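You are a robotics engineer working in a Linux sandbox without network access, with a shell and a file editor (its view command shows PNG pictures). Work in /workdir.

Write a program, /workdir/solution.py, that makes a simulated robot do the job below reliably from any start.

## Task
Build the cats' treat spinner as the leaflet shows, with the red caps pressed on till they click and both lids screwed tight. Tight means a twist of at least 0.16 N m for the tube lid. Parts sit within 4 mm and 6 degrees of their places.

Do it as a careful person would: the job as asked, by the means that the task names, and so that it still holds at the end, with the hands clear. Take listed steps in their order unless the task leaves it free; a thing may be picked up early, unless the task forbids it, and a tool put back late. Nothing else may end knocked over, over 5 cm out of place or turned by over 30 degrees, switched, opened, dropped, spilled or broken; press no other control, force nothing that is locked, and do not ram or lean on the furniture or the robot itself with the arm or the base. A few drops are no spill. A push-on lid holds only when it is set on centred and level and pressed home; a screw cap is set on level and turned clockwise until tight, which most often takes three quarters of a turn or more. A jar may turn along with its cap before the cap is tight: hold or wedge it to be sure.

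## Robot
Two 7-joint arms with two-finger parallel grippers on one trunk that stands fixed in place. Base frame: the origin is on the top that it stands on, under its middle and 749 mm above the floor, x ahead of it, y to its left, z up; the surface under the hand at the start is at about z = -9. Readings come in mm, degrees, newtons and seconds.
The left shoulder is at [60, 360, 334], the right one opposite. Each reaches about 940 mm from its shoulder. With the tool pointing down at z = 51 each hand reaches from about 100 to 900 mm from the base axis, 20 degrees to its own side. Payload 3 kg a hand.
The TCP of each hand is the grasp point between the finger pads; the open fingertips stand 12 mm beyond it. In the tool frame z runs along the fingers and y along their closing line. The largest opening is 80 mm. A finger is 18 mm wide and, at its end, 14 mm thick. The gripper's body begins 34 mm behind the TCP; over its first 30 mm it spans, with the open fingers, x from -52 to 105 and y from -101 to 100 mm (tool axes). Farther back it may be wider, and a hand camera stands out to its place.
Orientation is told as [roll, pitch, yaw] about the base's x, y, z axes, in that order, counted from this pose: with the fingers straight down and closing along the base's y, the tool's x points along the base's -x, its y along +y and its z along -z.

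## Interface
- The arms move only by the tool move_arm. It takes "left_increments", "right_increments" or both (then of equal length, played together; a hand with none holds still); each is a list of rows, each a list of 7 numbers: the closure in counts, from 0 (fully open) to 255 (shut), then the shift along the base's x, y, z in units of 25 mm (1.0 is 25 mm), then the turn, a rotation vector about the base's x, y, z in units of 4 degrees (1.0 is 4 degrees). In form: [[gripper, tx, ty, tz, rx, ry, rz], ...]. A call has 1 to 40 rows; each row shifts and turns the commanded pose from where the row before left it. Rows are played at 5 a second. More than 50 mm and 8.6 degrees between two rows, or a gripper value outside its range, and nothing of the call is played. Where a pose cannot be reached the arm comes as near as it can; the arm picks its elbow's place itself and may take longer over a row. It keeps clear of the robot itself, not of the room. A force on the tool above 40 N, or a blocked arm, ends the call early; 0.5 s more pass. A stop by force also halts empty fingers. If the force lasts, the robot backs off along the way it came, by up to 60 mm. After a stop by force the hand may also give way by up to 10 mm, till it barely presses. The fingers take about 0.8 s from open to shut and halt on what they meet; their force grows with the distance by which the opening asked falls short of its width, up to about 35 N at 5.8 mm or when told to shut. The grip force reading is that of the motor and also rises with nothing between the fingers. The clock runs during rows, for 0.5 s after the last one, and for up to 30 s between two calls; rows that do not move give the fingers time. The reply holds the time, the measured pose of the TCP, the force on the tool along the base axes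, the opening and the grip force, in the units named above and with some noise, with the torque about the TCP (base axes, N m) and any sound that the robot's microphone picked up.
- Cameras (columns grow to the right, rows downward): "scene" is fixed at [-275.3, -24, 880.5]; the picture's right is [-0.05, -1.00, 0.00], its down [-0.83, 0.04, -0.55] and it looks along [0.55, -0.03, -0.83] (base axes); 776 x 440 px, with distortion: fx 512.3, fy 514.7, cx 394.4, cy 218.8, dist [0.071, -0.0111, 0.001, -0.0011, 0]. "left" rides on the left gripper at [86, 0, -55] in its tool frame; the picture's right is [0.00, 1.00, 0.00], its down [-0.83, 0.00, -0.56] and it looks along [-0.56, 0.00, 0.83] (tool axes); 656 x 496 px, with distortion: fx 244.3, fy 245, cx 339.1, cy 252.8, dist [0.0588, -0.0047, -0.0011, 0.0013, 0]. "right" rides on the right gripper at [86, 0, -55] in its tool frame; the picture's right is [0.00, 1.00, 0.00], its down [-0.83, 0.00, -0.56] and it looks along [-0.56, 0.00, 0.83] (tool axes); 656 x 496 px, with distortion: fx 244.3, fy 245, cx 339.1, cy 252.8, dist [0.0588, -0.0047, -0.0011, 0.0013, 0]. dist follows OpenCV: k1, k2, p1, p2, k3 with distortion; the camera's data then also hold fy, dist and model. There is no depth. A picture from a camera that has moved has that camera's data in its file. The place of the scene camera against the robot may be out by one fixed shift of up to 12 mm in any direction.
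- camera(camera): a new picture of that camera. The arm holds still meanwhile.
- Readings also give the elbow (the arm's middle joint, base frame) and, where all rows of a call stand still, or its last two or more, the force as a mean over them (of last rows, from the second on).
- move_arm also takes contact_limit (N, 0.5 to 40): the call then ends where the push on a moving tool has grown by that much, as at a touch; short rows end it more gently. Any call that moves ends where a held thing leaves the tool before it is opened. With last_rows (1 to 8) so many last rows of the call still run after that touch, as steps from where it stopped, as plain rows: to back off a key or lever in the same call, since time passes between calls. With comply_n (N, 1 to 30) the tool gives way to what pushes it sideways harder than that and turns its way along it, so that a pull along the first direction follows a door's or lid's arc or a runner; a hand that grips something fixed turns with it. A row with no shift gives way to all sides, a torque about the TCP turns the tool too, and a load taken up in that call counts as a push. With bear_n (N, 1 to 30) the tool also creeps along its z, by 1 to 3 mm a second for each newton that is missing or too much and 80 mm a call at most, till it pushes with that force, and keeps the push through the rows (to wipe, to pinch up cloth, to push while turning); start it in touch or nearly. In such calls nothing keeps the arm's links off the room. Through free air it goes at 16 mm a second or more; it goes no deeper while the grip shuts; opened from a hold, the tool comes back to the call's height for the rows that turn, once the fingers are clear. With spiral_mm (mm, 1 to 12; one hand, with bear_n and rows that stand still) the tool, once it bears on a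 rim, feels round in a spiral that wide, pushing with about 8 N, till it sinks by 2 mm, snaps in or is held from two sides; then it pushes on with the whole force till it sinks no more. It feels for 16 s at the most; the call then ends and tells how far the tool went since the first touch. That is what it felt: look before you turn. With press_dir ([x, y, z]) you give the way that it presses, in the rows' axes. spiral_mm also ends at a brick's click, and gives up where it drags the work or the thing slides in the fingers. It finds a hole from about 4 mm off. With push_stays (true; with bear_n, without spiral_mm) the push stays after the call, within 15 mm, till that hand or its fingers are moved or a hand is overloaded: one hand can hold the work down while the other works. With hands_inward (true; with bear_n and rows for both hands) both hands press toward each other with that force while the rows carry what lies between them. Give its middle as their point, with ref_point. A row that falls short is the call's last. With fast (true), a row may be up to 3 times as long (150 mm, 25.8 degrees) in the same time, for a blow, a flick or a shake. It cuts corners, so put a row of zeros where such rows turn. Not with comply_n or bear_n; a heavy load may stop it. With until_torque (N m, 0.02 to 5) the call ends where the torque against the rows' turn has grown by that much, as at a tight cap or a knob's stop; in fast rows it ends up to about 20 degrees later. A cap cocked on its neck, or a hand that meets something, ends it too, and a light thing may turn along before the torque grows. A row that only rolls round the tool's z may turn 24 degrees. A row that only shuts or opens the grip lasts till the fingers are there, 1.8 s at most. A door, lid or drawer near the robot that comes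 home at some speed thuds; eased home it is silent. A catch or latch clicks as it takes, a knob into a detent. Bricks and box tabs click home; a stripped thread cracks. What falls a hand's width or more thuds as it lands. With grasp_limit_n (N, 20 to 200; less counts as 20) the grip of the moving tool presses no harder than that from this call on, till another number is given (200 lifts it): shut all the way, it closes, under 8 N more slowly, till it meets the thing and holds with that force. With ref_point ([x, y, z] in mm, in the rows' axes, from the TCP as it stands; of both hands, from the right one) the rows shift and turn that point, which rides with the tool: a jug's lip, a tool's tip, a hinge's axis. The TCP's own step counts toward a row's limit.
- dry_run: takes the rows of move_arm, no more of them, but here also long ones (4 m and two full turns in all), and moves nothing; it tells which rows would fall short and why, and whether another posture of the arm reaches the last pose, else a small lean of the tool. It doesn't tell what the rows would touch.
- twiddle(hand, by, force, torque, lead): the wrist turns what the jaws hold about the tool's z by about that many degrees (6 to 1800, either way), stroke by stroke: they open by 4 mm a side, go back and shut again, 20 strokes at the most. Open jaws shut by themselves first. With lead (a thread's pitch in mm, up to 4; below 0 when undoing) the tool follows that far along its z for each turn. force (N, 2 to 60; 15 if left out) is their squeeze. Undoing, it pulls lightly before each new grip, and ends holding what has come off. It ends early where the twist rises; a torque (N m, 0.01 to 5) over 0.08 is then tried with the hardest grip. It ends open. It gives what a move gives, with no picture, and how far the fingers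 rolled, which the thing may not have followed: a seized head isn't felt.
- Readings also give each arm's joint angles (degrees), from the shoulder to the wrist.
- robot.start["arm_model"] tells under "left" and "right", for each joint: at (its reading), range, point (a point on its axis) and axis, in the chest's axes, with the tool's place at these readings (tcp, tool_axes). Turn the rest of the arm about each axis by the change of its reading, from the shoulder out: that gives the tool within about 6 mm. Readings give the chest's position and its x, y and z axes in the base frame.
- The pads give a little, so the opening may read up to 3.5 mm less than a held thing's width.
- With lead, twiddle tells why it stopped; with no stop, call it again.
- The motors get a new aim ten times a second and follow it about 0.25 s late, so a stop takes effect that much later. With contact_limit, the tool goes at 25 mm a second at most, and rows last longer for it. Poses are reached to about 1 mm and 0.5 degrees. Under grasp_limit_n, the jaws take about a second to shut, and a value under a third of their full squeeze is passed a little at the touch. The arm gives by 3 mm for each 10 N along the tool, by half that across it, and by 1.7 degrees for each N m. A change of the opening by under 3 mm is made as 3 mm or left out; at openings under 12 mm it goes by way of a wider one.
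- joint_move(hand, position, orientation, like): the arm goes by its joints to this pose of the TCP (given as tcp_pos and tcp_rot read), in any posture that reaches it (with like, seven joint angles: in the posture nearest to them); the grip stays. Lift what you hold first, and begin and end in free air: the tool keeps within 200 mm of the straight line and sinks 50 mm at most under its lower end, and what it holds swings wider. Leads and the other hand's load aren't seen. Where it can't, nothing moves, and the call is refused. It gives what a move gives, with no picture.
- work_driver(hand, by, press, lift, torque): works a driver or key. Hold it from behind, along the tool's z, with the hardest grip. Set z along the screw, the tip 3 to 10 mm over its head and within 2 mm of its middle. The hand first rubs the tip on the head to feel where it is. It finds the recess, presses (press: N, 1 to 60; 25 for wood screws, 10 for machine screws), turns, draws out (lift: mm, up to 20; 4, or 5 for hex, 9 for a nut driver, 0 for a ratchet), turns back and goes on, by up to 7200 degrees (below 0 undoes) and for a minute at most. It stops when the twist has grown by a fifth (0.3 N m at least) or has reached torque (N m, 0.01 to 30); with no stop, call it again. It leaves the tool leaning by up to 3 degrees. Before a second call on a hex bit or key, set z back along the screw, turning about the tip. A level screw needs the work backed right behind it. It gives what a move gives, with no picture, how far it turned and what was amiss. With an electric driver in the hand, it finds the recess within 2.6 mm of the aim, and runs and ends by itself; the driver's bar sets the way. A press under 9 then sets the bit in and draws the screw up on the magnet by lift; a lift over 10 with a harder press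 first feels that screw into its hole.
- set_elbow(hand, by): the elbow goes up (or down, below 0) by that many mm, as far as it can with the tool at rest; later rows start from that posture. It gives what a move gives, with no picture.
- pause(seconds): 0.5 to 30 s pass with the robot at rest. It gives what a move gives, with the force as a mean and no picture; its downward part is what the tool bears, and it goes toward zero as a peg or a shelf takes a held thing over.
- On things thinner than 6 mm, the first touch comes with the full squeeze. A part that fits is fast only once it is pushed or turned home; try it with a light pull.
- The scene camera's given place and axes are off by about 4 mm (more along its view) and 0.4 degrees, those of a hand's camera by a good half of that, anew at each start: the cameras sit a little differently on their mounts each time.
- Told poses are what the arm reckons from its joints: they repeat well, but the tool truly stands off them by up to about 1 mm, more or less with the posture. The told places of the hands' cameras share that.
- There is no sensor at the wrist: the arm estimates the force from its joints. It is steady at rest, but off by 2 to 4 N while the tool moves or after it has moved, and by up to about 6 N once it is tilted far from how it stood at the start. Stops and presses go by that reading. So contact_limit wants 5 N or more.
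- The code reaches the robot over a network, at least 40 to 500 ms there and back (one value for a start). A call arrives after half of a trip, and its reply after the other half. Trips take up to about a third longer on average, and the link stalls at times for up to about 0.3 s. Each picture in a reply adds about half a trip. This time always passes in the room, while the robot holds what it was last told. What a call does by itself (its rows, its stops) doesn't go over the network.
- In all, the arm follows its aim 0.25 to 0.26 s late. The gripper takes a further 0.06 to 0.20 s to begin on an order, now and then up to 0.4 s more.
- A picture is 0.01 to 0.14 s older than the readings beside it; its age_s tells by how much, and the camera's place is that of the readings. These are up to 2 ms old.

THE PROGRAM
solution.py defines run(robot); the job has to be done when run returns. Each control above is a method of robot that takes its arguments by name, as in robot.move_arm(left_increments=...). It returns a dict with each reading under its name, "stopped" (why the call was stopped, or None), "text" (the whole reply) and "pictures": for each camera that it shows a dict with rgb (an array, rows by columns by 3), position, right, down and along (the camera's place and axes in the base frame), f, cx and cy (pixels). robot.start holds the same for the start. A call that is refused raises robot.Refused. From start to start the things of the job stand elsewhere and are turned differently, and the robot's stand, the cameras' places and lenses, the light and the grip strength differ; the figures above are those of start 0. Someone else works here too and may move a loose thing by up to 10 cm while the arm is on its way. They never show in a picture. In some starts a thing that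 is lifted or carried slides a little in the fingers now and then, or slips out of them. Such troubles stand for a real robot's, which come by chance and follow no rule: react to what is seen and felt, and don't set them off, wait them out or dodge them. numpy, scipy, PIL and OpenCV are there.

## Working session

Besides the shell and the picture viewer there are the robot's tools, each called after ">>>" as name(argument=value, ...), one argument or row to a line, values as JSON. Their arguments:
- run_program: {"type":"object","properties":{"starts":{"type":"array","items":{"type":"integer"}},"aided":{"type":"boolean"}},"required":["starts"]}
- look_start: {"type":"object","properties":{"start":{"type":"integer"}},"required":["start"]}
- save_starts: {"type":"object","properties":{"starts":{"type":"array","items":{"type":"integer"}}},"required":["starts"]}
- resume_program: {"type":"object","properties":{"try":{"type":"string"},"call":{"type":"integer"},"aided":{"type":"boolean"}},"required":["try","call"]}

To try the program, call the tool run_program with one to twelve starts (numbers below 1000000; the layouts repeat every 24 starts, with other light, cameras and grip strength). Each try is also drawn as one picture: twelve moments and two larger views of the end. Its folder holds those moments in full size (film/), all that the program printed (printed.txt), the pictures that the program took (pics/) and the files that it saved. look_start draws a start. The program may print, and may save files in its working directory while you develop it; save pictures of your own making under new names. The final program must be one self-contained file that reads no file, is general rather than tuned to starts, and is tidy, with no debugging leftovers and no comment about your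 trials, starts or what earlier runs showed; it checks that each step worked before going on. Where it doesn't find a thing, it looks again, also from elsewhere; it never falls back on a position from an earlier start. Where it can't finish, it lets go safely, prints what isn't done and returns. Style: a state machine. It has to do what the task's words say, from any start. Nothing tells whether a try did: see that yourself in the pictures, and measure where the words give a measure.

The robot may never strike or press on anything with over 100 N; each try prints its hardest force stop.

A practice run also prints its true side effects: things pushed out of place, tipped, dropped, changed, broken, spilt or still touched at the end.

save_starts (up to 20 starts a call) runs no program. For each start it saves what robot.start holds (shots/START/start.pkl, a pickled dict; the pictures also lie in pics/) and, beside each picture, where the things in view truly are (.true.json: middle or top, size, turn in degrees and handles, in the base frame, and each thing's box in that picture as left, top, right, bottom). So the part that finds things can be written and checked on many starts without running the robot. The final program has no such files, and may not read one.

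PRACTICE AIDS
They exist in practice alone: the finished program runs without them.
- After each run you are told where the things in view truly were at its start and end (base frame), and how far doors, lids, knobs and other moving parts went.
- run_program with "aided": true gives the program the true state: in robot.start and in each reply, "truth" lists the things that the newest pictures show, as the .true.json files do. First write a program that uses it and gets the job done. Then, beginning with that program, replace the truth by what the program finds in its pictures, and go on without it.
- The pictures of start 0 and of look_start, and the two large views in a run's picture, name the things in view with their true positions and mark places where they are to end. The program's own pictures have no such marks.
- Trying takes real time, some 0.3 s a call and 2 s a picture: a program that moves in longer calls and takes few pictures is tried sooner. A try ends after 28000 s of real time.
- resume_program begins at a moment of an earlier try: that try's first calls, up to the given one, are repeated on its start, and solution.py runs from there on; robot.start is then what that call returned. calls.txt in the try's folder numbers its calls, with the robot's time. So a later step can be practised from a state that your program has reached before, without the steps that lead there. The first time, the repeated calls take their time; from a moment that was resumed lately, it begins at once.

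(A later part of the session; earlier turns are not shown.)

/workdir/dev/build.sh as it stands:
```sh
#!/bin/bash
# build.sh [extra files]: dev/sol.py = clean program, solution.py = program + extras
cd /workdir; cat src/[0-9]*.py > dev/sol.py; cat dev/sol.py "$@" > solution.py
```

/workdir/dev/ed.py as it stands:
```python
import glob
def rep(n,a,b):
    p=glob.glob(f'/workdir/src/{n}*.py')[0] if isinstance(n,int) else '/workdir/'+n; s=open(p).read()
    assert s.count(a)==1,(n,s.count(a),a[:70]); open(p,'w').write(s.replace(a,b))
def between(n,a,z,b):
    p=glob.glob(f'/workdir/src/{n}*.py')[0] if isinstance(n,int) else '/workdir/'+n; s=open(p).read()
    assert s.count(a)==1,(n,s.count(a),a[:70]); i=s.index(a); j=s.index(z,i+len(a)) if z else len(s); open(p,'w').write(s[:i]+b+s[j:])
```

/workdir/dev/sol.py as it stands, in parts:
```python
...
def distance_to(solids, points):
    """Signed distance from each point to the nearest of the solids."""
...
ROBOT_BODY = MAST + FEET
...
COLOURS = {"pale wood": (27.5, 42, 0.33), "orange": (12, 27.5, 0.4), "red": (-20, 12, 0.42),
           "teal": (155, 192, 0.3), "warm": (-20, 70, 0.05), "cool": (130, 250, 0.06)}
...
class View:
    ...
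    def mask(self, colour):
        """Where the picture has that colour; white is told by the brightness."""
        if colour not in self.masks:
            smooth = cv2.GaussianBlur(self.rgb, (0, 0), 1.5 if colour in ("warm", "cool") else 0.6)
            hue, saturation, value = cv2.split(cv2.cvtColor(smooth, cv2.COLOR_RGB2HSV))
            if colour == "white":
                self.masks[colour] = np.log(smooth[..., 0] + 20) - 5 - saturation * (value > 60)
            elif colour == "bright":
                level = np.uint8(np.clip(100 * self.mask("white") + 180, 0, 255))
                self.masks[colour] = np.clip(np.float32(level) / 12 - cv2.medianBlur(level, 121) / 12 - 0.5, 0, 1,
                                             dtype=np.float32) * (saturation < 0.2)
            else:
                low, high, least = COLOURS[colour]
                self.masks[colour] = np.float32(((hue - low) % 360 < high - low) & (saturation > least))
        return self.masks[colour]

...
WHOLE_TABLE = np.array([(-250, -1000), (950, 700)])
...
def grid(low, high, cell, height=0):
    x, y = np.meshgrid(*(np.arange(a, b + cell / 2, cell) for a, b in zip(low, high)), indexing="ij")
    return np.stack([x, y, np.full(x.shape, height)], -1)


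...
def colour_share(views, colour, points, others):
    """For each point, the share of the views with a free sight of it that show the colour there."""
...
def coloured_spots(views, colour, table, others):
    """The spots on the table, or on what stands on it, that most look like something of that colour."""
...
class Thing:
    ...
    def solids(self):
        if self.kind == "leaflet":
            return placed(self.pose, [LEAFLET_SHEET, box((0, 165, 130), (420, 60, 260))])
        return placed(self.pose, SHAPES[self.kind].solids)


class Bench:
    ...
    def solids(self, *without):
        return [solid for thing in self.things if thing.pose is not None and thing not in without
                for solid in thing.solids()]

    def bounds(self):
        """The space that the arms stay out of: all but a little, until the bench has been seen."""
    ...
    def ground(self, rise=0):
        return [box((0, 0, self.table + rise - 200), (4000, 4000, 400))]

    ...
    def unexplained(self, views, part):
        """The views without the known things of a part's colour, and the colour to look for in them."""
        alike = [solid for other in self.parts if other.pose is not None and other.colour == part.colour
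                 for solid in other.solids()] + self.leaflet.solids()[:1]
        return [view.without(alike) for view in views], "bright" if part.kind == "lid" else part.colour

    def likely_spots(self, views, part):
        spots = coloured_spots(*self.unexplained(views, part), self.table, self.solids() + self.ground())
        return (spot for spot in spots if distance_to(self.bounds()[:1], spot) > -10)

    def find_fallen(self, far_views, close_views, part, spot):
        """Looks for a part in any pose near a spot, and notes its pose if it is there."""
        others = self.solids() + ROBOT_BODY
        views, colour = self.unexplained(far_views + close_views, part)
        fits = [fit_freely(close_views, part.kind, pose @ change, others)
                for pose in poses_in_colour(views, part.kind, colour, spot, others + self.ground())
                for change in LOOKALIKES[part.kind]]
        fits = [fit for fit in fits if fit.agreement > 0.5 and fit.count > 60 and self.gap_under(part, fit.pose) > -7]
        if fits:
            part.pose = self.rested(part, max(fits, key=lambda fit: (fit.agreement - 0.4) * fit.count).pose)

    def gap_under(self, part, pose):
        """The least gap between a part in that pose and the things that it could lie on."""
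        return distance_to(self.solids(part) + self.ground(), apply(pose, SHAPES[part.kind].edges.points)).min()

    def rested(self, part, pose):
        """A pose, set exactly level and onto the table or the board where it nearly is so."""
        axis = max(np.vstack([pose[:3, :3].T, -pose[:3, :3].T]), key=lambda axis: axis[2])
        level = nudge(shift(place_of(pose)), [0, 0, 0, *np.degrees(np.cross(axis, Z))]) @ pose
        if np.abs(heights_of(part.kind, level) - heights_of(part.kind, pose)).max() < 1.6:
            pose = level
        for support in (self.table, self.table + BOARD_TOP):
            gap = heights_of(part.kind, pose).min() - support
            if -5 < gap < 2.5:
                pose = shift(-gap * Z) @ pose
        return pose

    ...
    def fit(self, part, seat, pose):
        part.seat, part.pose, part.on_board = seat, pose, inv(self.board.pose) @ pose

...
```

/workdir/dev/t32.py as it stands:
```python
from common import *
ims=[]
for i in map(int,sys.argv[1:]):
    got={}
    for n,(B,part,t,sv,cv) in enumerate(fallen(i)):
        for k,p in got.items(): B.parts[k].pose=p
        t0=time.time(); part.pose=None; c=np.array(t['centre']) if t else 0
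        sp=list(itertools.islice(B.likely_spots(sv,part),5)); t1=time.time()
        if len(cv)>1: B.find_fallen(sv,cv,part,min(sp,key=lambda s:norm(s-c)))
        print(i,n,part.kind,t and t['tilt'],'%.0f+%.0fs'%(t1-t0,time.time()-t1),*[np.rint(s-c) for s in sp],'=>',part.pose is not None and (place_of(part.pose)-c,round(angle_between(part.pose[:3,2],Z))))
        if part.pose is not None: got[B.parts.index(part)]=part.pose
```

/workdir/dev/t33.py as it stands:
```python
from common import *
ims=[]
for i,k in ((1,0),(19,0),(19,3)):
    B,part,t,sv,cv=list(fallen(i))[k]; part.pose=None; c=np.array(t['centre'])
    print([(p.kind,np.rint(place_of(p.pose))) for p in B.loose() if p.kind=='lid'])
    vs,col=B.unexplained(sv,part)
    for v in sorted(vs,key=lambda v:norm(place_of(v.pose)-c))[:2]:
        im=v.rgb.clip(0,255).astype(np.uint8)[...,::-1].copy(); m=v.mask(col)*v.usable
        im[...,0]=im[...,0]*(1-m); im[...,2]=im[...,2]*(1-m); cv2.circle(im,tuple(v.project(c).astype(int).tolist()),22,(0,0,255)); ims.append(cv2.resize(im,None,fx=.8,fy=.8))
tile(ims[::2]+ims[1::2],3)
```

View /workdir/dev/a.png

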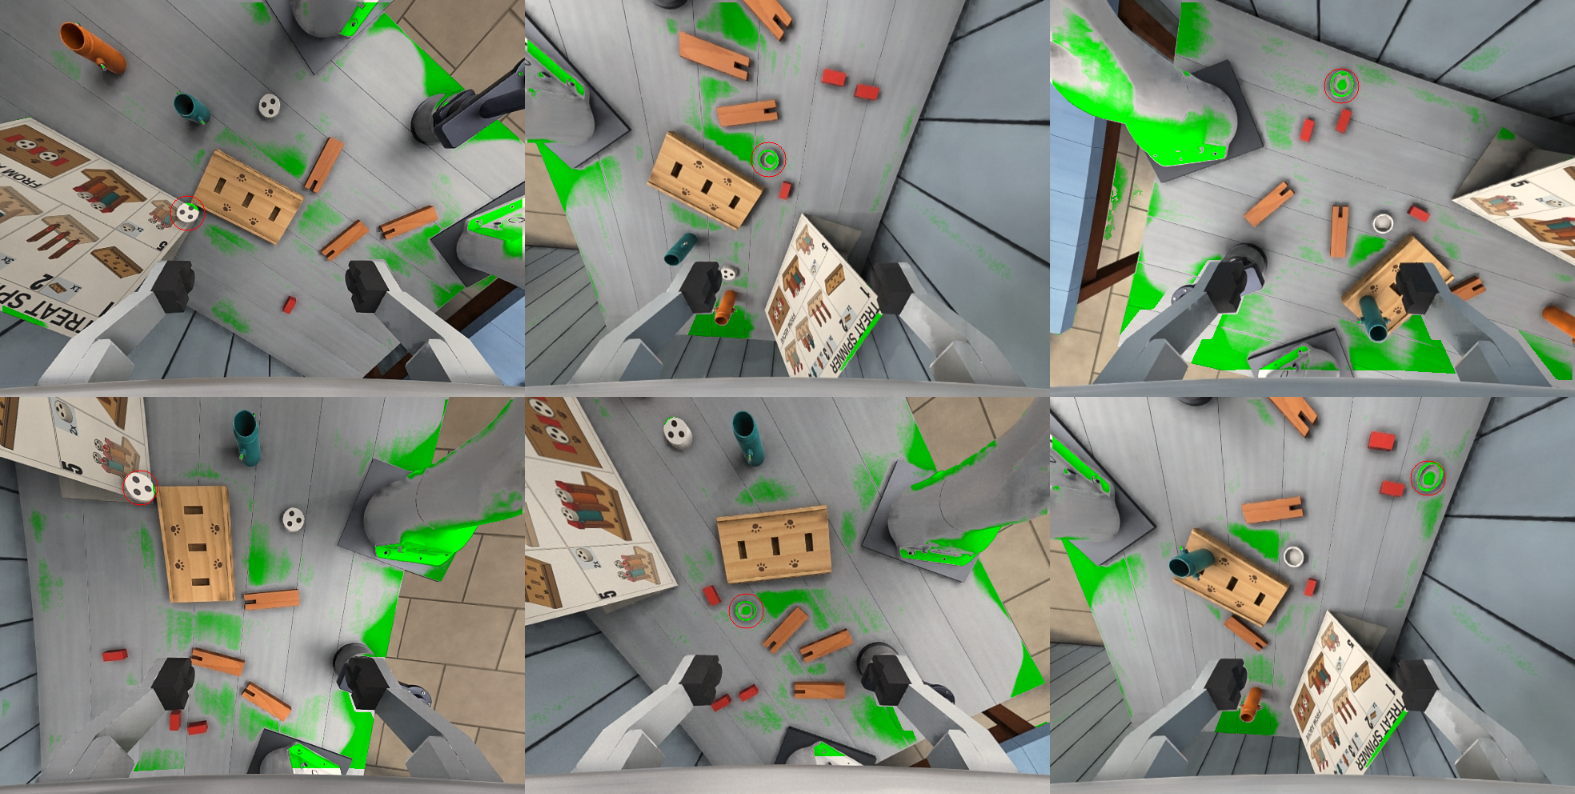

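```bash
cd /workdir/dev && cat > e.py <<'E'
from ed import *
between(40,'''                level = np.uint8''','''            else:
                low, high''','''                level = np.uint8(np.clip(100 * self.mask("white") + 180, 0, 255))
                around = np.maximum(cv2.medianBlur(level, 121),
                                    cv2.morphologyEx(level, cv2.MORPH_OPEN, np.ones((13, 13))))
                self.masks[colour] = np.clip((np.float32(level) - around) / 12 - 0.5, 0, 1) * (saturation < 0.2)
''')
rep(55,'fit.count > 60 and self.gap_under(part, fit.pose) > -7]','fit.count > 30 * len(close_views)]')
between(55,'    def gap_under','    def rested','')
rep(55,' + self.leaflet.solids()[:1]','')
rep(55,'''        return (spot for spot in spots if distance_to(self.bounds()[:1], spot) > -10)''','''        return (spot for spot in spots if distance_to(self.bounds()[:1], spot) > -10
                and distance_to(self.leaflet.solids(), spot) > 10)''')
E
python e.py; ./build.sh;export OMP_NUM_THREADS=1; python t32.py 1 12 > o1 2>&1 & python t32.py 19; wait; cat o1
```

```text
19 0 lid 180 1+27s [198. -23.  30.] [ 435. -224.  138.] [-341. -256.   25.] [ 400. -259.   24.] [ 311. -153.   28.] => False
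19 1 tube 0 0+19s [  2.  -0. -26.] [406.  88.  27.] [ -8. -76. -43.] => (array([0.51, 0.31, 1.  ]), 0)
19 2 upright 90 0+10s [-19.  -0.  14.] [38. 14. 12.] [-465.  815.   19.] [-437.  768.   32.] [-630.  646.   19.] => (array([0.24, 0.55, 0.3 ]), 90)
19 3 lid 180 1+0s [ 193. -361.   29.] [ 431. -564.  138.] [ 393. -595.   24.] [-346. -594.   25.] [-316.  -57.   28.] => False
19 4 tube 90 0+29s [-2.  2. -3.] [ 36. -24. -18.] [-347.  696.  -21.] [-517.  533.  -22.] [304.  21.  44.] => (array([-0.14,  0.56,  1.49]), 90)
19 5 upright 86 0+10s [18. -7.  1.] [-36.   2.  15.] [  5. -35.  59.] [-362.  643.  -14.] [-334.  596.   -1.] => (array([-0.74,  0.34,  0.97]), 86)
1 0 lid 35 1+19s [  1. -17.  -4.] [  60. -205.   -9.] [  92. -317.  -11.] [-545.  -53.  -16.] [-535.  485.  -12.] => (array([-0.74,  0.4 ,  4.4 ]), 35)
1 1 tube 0 0+28s [  2.  -1. -21.] [ 59. -30. -61.] [ 193. -282.   24.] [ 43.  47. -61.] => (array([ 0.23, -0.09, -0.29]), 0)
1 2 cap 180 0+16s [-3. -2. 14.] [ 275. -407.   94.] [ 291. -526.   64.] [  60. -594.   91.] [-13. -56.  61.] => (array([-0.54, -0.31, -0.49]), 180)
1 3 upright 88 0+11s [ 5. 11.  3.] [-30. -37.   6.] [ 169. -162.   43.] [ -1. 750.  -7.] [-443.  729.  -11.] => (array([-0.42,  0.57,  0.68]), 88)
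1 4 tube 90 0+15s [-5. -2.  5.] [46. 12. -4.] [  24. -256.   58.] [-150.  659.    7.] [-586.  635.    6.] => (array([-0.24,  0.04,  1.23]), 90)
1 5 upright 90 0+9s [  6. -14.  17.] [-15.  37.  18.] [ 362. -251.   73.] [190. 661.  21.] [-251.  639.   19.] => (array([-0.71, -0.23,  0.01]), 90)
12 0 lid 0 1+13s [ 355. -235.   28.] [-0. -2. 14.] [ 358. -547.   28.] [-200.  243.   20.] [ 357. -462.   30.] => (array([0.62, 0.2 , 0.53]), 0)
12 1 tube 90 0+26s [-1. -3.  7.] [38. 33.  1.] [ 199. -384.   80.] => (array([0.65, 0.33, 0.36]), 90)
12 2 cap 90 0+13s [-3.  1.  9.] [-167.  248.   12.] [  54. -224.   89.] [-183.  209.   60.] [  46. -153.  120.] => (array([0.07, 0.33, 0.63]), 90)
12 3 upright 90 0+8s [15. 10. 14.] [-40. -12.  13.] [298. -35.  83.] [-296.  893.   19.] [226. 927.  21.] => (array([0.36, 0.41, 0.33]), 90)
12 4 lid None 1+0s [ 597. -212.   32.] [ 600. -517.   31.] [ 599. -399.   35.] [ 44. 270.  24.] [ 864. -790.   20.] => False
12 5 tube None 0+0s [ 458. -309.   22.] [ 623. -345.   86.] [ 33. 582.  22.] [550. 610.  24.] [329. 627.  22.] => False
12 6 upright None 0+0s [ 561. -175.   26.] [ 458. -309.   23.] [ 566. -119.   27.] [ 529. -159.   66.] [ 623. -345.   86.] => False
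```

```bash
cd /workdir/dev && cat > e.py <<'E'
from ed import *
between(40,'    def mask(self','    def edges_seen','''    def mask(self, colour):
        """Where the picture has that colour. White is a level; bright is whiter than what is round it."""
        if colour not in self.masks:
            smooth = cv2.GaussianBlur(self.rgb, (0, 0), 1.5 if colour in ("warm", "cool") else 0.6)
            hue, saturation, value = cv2.split(cv2.cvtColor(smooth, cv2.COLOR_RGB2HSV))
            if colour == "white":
                mask = np.log(smooth[..., 0] + 20) - 5 - saturation * (value > 60)
            elif colour == "bright":
                level, patch = np.uint8(np.clip(100 * self.mask("white") + 180, 0, 255)), np.ones((13, 13))
                around = np.maximum(cv2.medianBlur(level, 121), cv2.morphologyEx(level, cv2.MORPH_OPEN, patch))
                mask = np.clip((np.float32(level) - around) / 12 - 0.5, 0, 1) * (saturation < 0.2)
                mask = cv2.morphologyEx(mask, cv2.MORPH_CLOSE, patch)
            else:
                low, high, least = COLOURS[colour]
                mask = np.float32(((hue - low) % 360 < high - low) & (saturation > least))
            self.masks[colour] = mask
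        return self.masks[colour]

''')
between(52,'def coloured_spots','def poses_in_colour','''def coloured_spots(views, colour, table, others, barred):
    """The spots on the table, or on what stands on it, that most look like something of that colour."""
    points = np.array([grid(*WHOLE_TABLE, 7, table + height) for height in (14, 28, 42, 70, 100, 130, 148, 162)])
    share = colour_share(views, colour, points, others) ** 2
    merit = ndimage.gaussian_filter(share, (0, 1.5, 1.5)) - 2 * ndimage.gaussian_filter(share, (0, 12, 12))
    points, merit = points[merit > 0.03], merit[merit > 0.03]
    distance = distance_to(others, points)
    merit *= (distance > 0) * (distance_to(barred, points) > 12) * np.clip(2 - distance / 35, 0, 1)
    while merit.any():
        close = norm(points - points[merit.argmax()], axis=1) < 75
        yield np.average(points[close], 0, merit[close] ** 3)
        merit[close] = 0


''')
between(55,'    def likely_spots','    def find_fallen','''    def likely_spots(self, views, part):
        views, colour = self.unexplained(views, part)
        return coloured_spots(views, colour, self.table, self.solids() + self.ground(),
                              self.bounds()[:1] + self.leaflet.solids() + ROBOT_BODY)

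''')
E
python e.py; ./build.sh;export OMP_NUM_THREADS=1; sed 's/if len(cv)>1/if 0/' t32.py > t34.py; python t34.py 1 12 19 | grep lid; python t33.py
```

```text
1 0 lid 35 1+0s [ -2. -10.  -0.] [  63. -222.   -5.] [ 31. -99.   0.] [-535.  483.   -9.] [ 114. -234.   93.] => False
12 0 lid 0 1+0s [-0. -2. 15.] [ 404. -481.  138.] [ 353. -238.   32.] [ 354. -433.   35.] [ 354. -546.   33.] => False
12 4 lid None 1+0s [227. -72.  18.] [ 595. -215.   35.] [ 646. -454.  141.] [ 596. -407.   38.] [ 596. -520.   35.] => False
19 0 lid 180 1+0s [-3. -2. 15.] [194. -20.  42.] [ 414. -210.  134.] [-314.  281.   26.] [247. -76.  56.] => False
19 3 lid 180 1+0s [-2. -6. 16.] [ 189. -358.   42.] [ 409. -549.  134.] [-319.  -57.   26.] [ 242. -415.   54.] => False
[('lid', array([ 276., -278.,    4.]))]
[('lid', array([ 617., -334.,   -1.]))]
[('lid', array([371., -16.,  -1.]))]
```

View /workdir/dev/a.png

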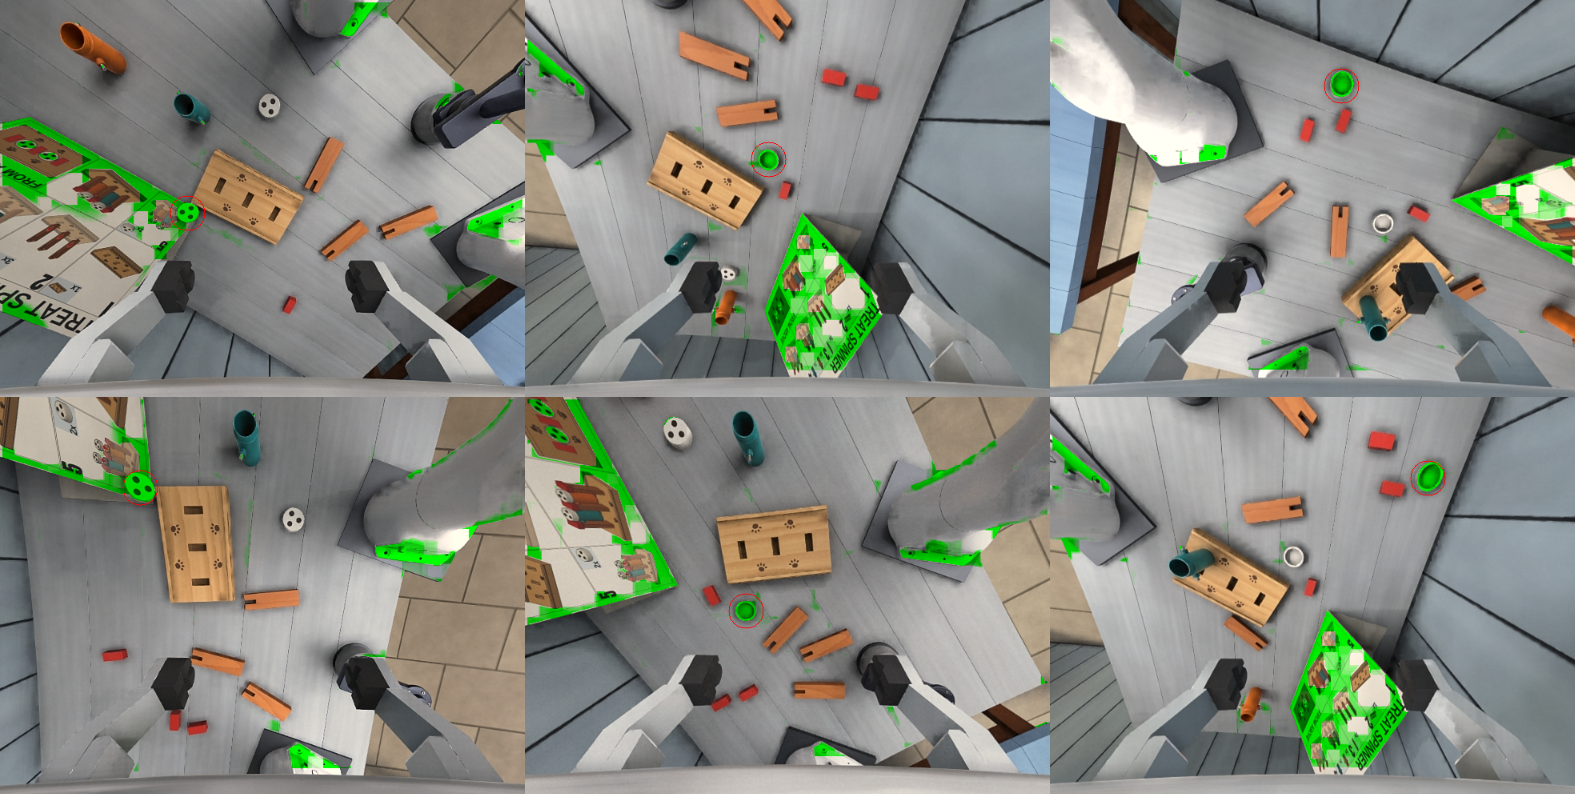

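```bash
cd /workdir && grep -h " held " runs/02[0-5]*/log.txt | sed 's/  */ /g' | awk '{s=$0; gsub(/[\[\]]/," ",s); n=split(s,a," "); m=0; for(i=3;i<=8;i++){v=a[i]<0?-a[i]:a[i]; if(v>m)m=v}; if(m>2.2)print}' | cut -c1-150 | head -20; tail -5 runs/025_start9/printed.txt | cut -c1-1500; grep CHECK runs/025_start9/log.txt; ls runs/025_start9
```

```text
 #75 move_arm [ 175.4 -140.6 107.2] F [-1.3 -5.7 0.3] o 39.7 h 0.8 ['the left tool went since the first touch: [-1.1, 5.0, 0.3]', 'stopped in row 10 (
 #244 move_arm [200. -65.1 138.3] F [0. 0.1 1.5] o 46.2 h 0.1 ['the left tool went since the first touch: [0.0, 1.8, -7.9]', 'heard: snap', 'stopped i
 #46 move_arm [281. -84.6 102.9] F [-0.4 1. 1.3] o 40.0 h 0.7 ['the left tool went since the first touch: [-0.1, 0.2, -8.2]', 'stopped in row 10 (left
 #201 held [-0.8 0.1 1.2] [-0. -2.8 -0. ] ag ['0.89/46', '0.72/601'] err[ 0.7 -1.6 -0.4] tilt1 board [ 0. -0.4 -0.3] err[-1.3 0.6 -0.1] tilt0
 #204 held [ 0.8 -0.2 -1.1] [0. 2.6 0. ] ag ['1.00/45', '0.74/619'] err[ 0.2 -0. 0.3] tilt2 board [0.1 0.1 0.2] err[-1.2 0.6 0.1] tilt0
 #207 held [-1. 0.1 0.9] [-0. -2.6 -0. ] ag ['0.89/46', '0.72/585'] err[ 1.2 -1.2 -0.8] tilt1 board [-0.2 -0.2 0. ] err[-1.3 0.4 0.1] tilt0
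 #210 move_arm [ 362. -208.3 141.3] F [0.7 1.2 2. ] o 46.1 h 0.4 ['the left tool went since the first touch: [1.2, -2.3, -7.8]', 'stopped in row 10 (l
 #257 move_arm [276.3 -75.2 140.6] F [-0.6 -0.8 2.4] o 46.4 h 1.2 ['the right tool went since the first touch: [-0.3, 0.3, -6.1]', 'stopped in row 10 
 #292 joint_move [ 319.7 -140.4 188.8] F [ 0.6 0.7 -1.7] o 2.2 h 50.0 ['stopped (right hand): the held thing left the tool; the commanded pose is now 
 #122 move_arm [ 343.7 -162.1 113. ] F [ 0.4 -5.6 -0.3] o 39.6 h 0.7 ['the right tool went since the first touch: [0.3, 0.2, -18.8]', 'stopped in row 
 #268 joint_move [367.3 29.4 181.8] F [-1. 0.2 1.3] o 0.9 h 37.4 ['heard: thud', 'stopped (left hand): the held thing left the tool; the commanded pos
 #312 held [ 1.1 0. -1. ] [-0.2 4.7 0.1] ag ['0.95/41', '0.75/577'] err[1.3 0.3 1.8] tilt180 board [-0.1 -0.3 -0.2] err[ 0.9 -0.9 0.4] tilt0
 #35 move_arm [385.8 98.7 56.6] F [-0.9 -1.7 -0.6] o 0.0 h -15.5 ['stopped in row 4 (left hand): the held thing left the tool; the commanded pose is n
#35 66s GRASP (5) SETBACK a move ended early: stopped in row 4 (left hand): the held thing left the tool; the commanded pose is now the measured one
 #332 move_arm [ 99.4 -185. 141.4] F [-1.7 -2.8 2.2] o 46.2 h 1.8 ['the left tool went since the first touch: [0.5, 0.0, -6.4]', 'stopped in row 10 (l
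#87 160s CHECK (4) 0.83/111 [ 0.   0.2 -0.2] [-0.1  0.3  2.7] err[ 0.6  0.1 -0.2] tilt0
#116 208s CHECK (3) 0.87/104 [-0.1 -0.3 -0.4] [ 0.2 -0.6  2.2] err[-0.3 -1.2  0.1] tilt0
#155 298s CHECK (3) 0.88/104 [1.6 2.  0. ] [ 0.1 -0.1 -0.7] err[0.4 2.2 0.1] tilt0
#182 350s CHECK (3) 0.79/197 [-0.3  0.4 -1.2] [-0.1  0.4 -0.2] err[0.7 0.1 0.7] tilt0
#231 463s CHECK (3) 0.79/195 [ 0.5  0.3 -0.6] [-0.3 -0.5 -0.2] err[-0.3 -1.   0.6] tilt0
#260 507s CHECK (3) 0.97/78 [0.2 0.2 0.3] [0.2 0.7 0.2] err[0.4 0.  0.2] tilt0
#287 549s CHECK (5) 0.90/70 [-0.2  0.3  0.1] [0.1 0.  0.1] err[0.4 0.2 0.4] tilt0
#340 645s CHECK (3) 0.98/66 [-0.2  0.1 -0.1] [-0.3 -0.3 -0. ] err[ 0.2 -0.4  0.2] tilt0
#390 825s CHECK (6) 0.94/157 [ 0.3  0.7 -5. ] [-0.3 -0.2 59.1] err[0.  0.9 4.6] tilt0
#443 1005s CHECK (4) 0.95/156 [-0.6  0.3 -5.9] [ 0.8 -0.1 60. ] err[0.3 0.4 4.8] tilt0
calls.txt
film
film.png
log.txt
pics
printed.txt
solution.py
states.pkl
```

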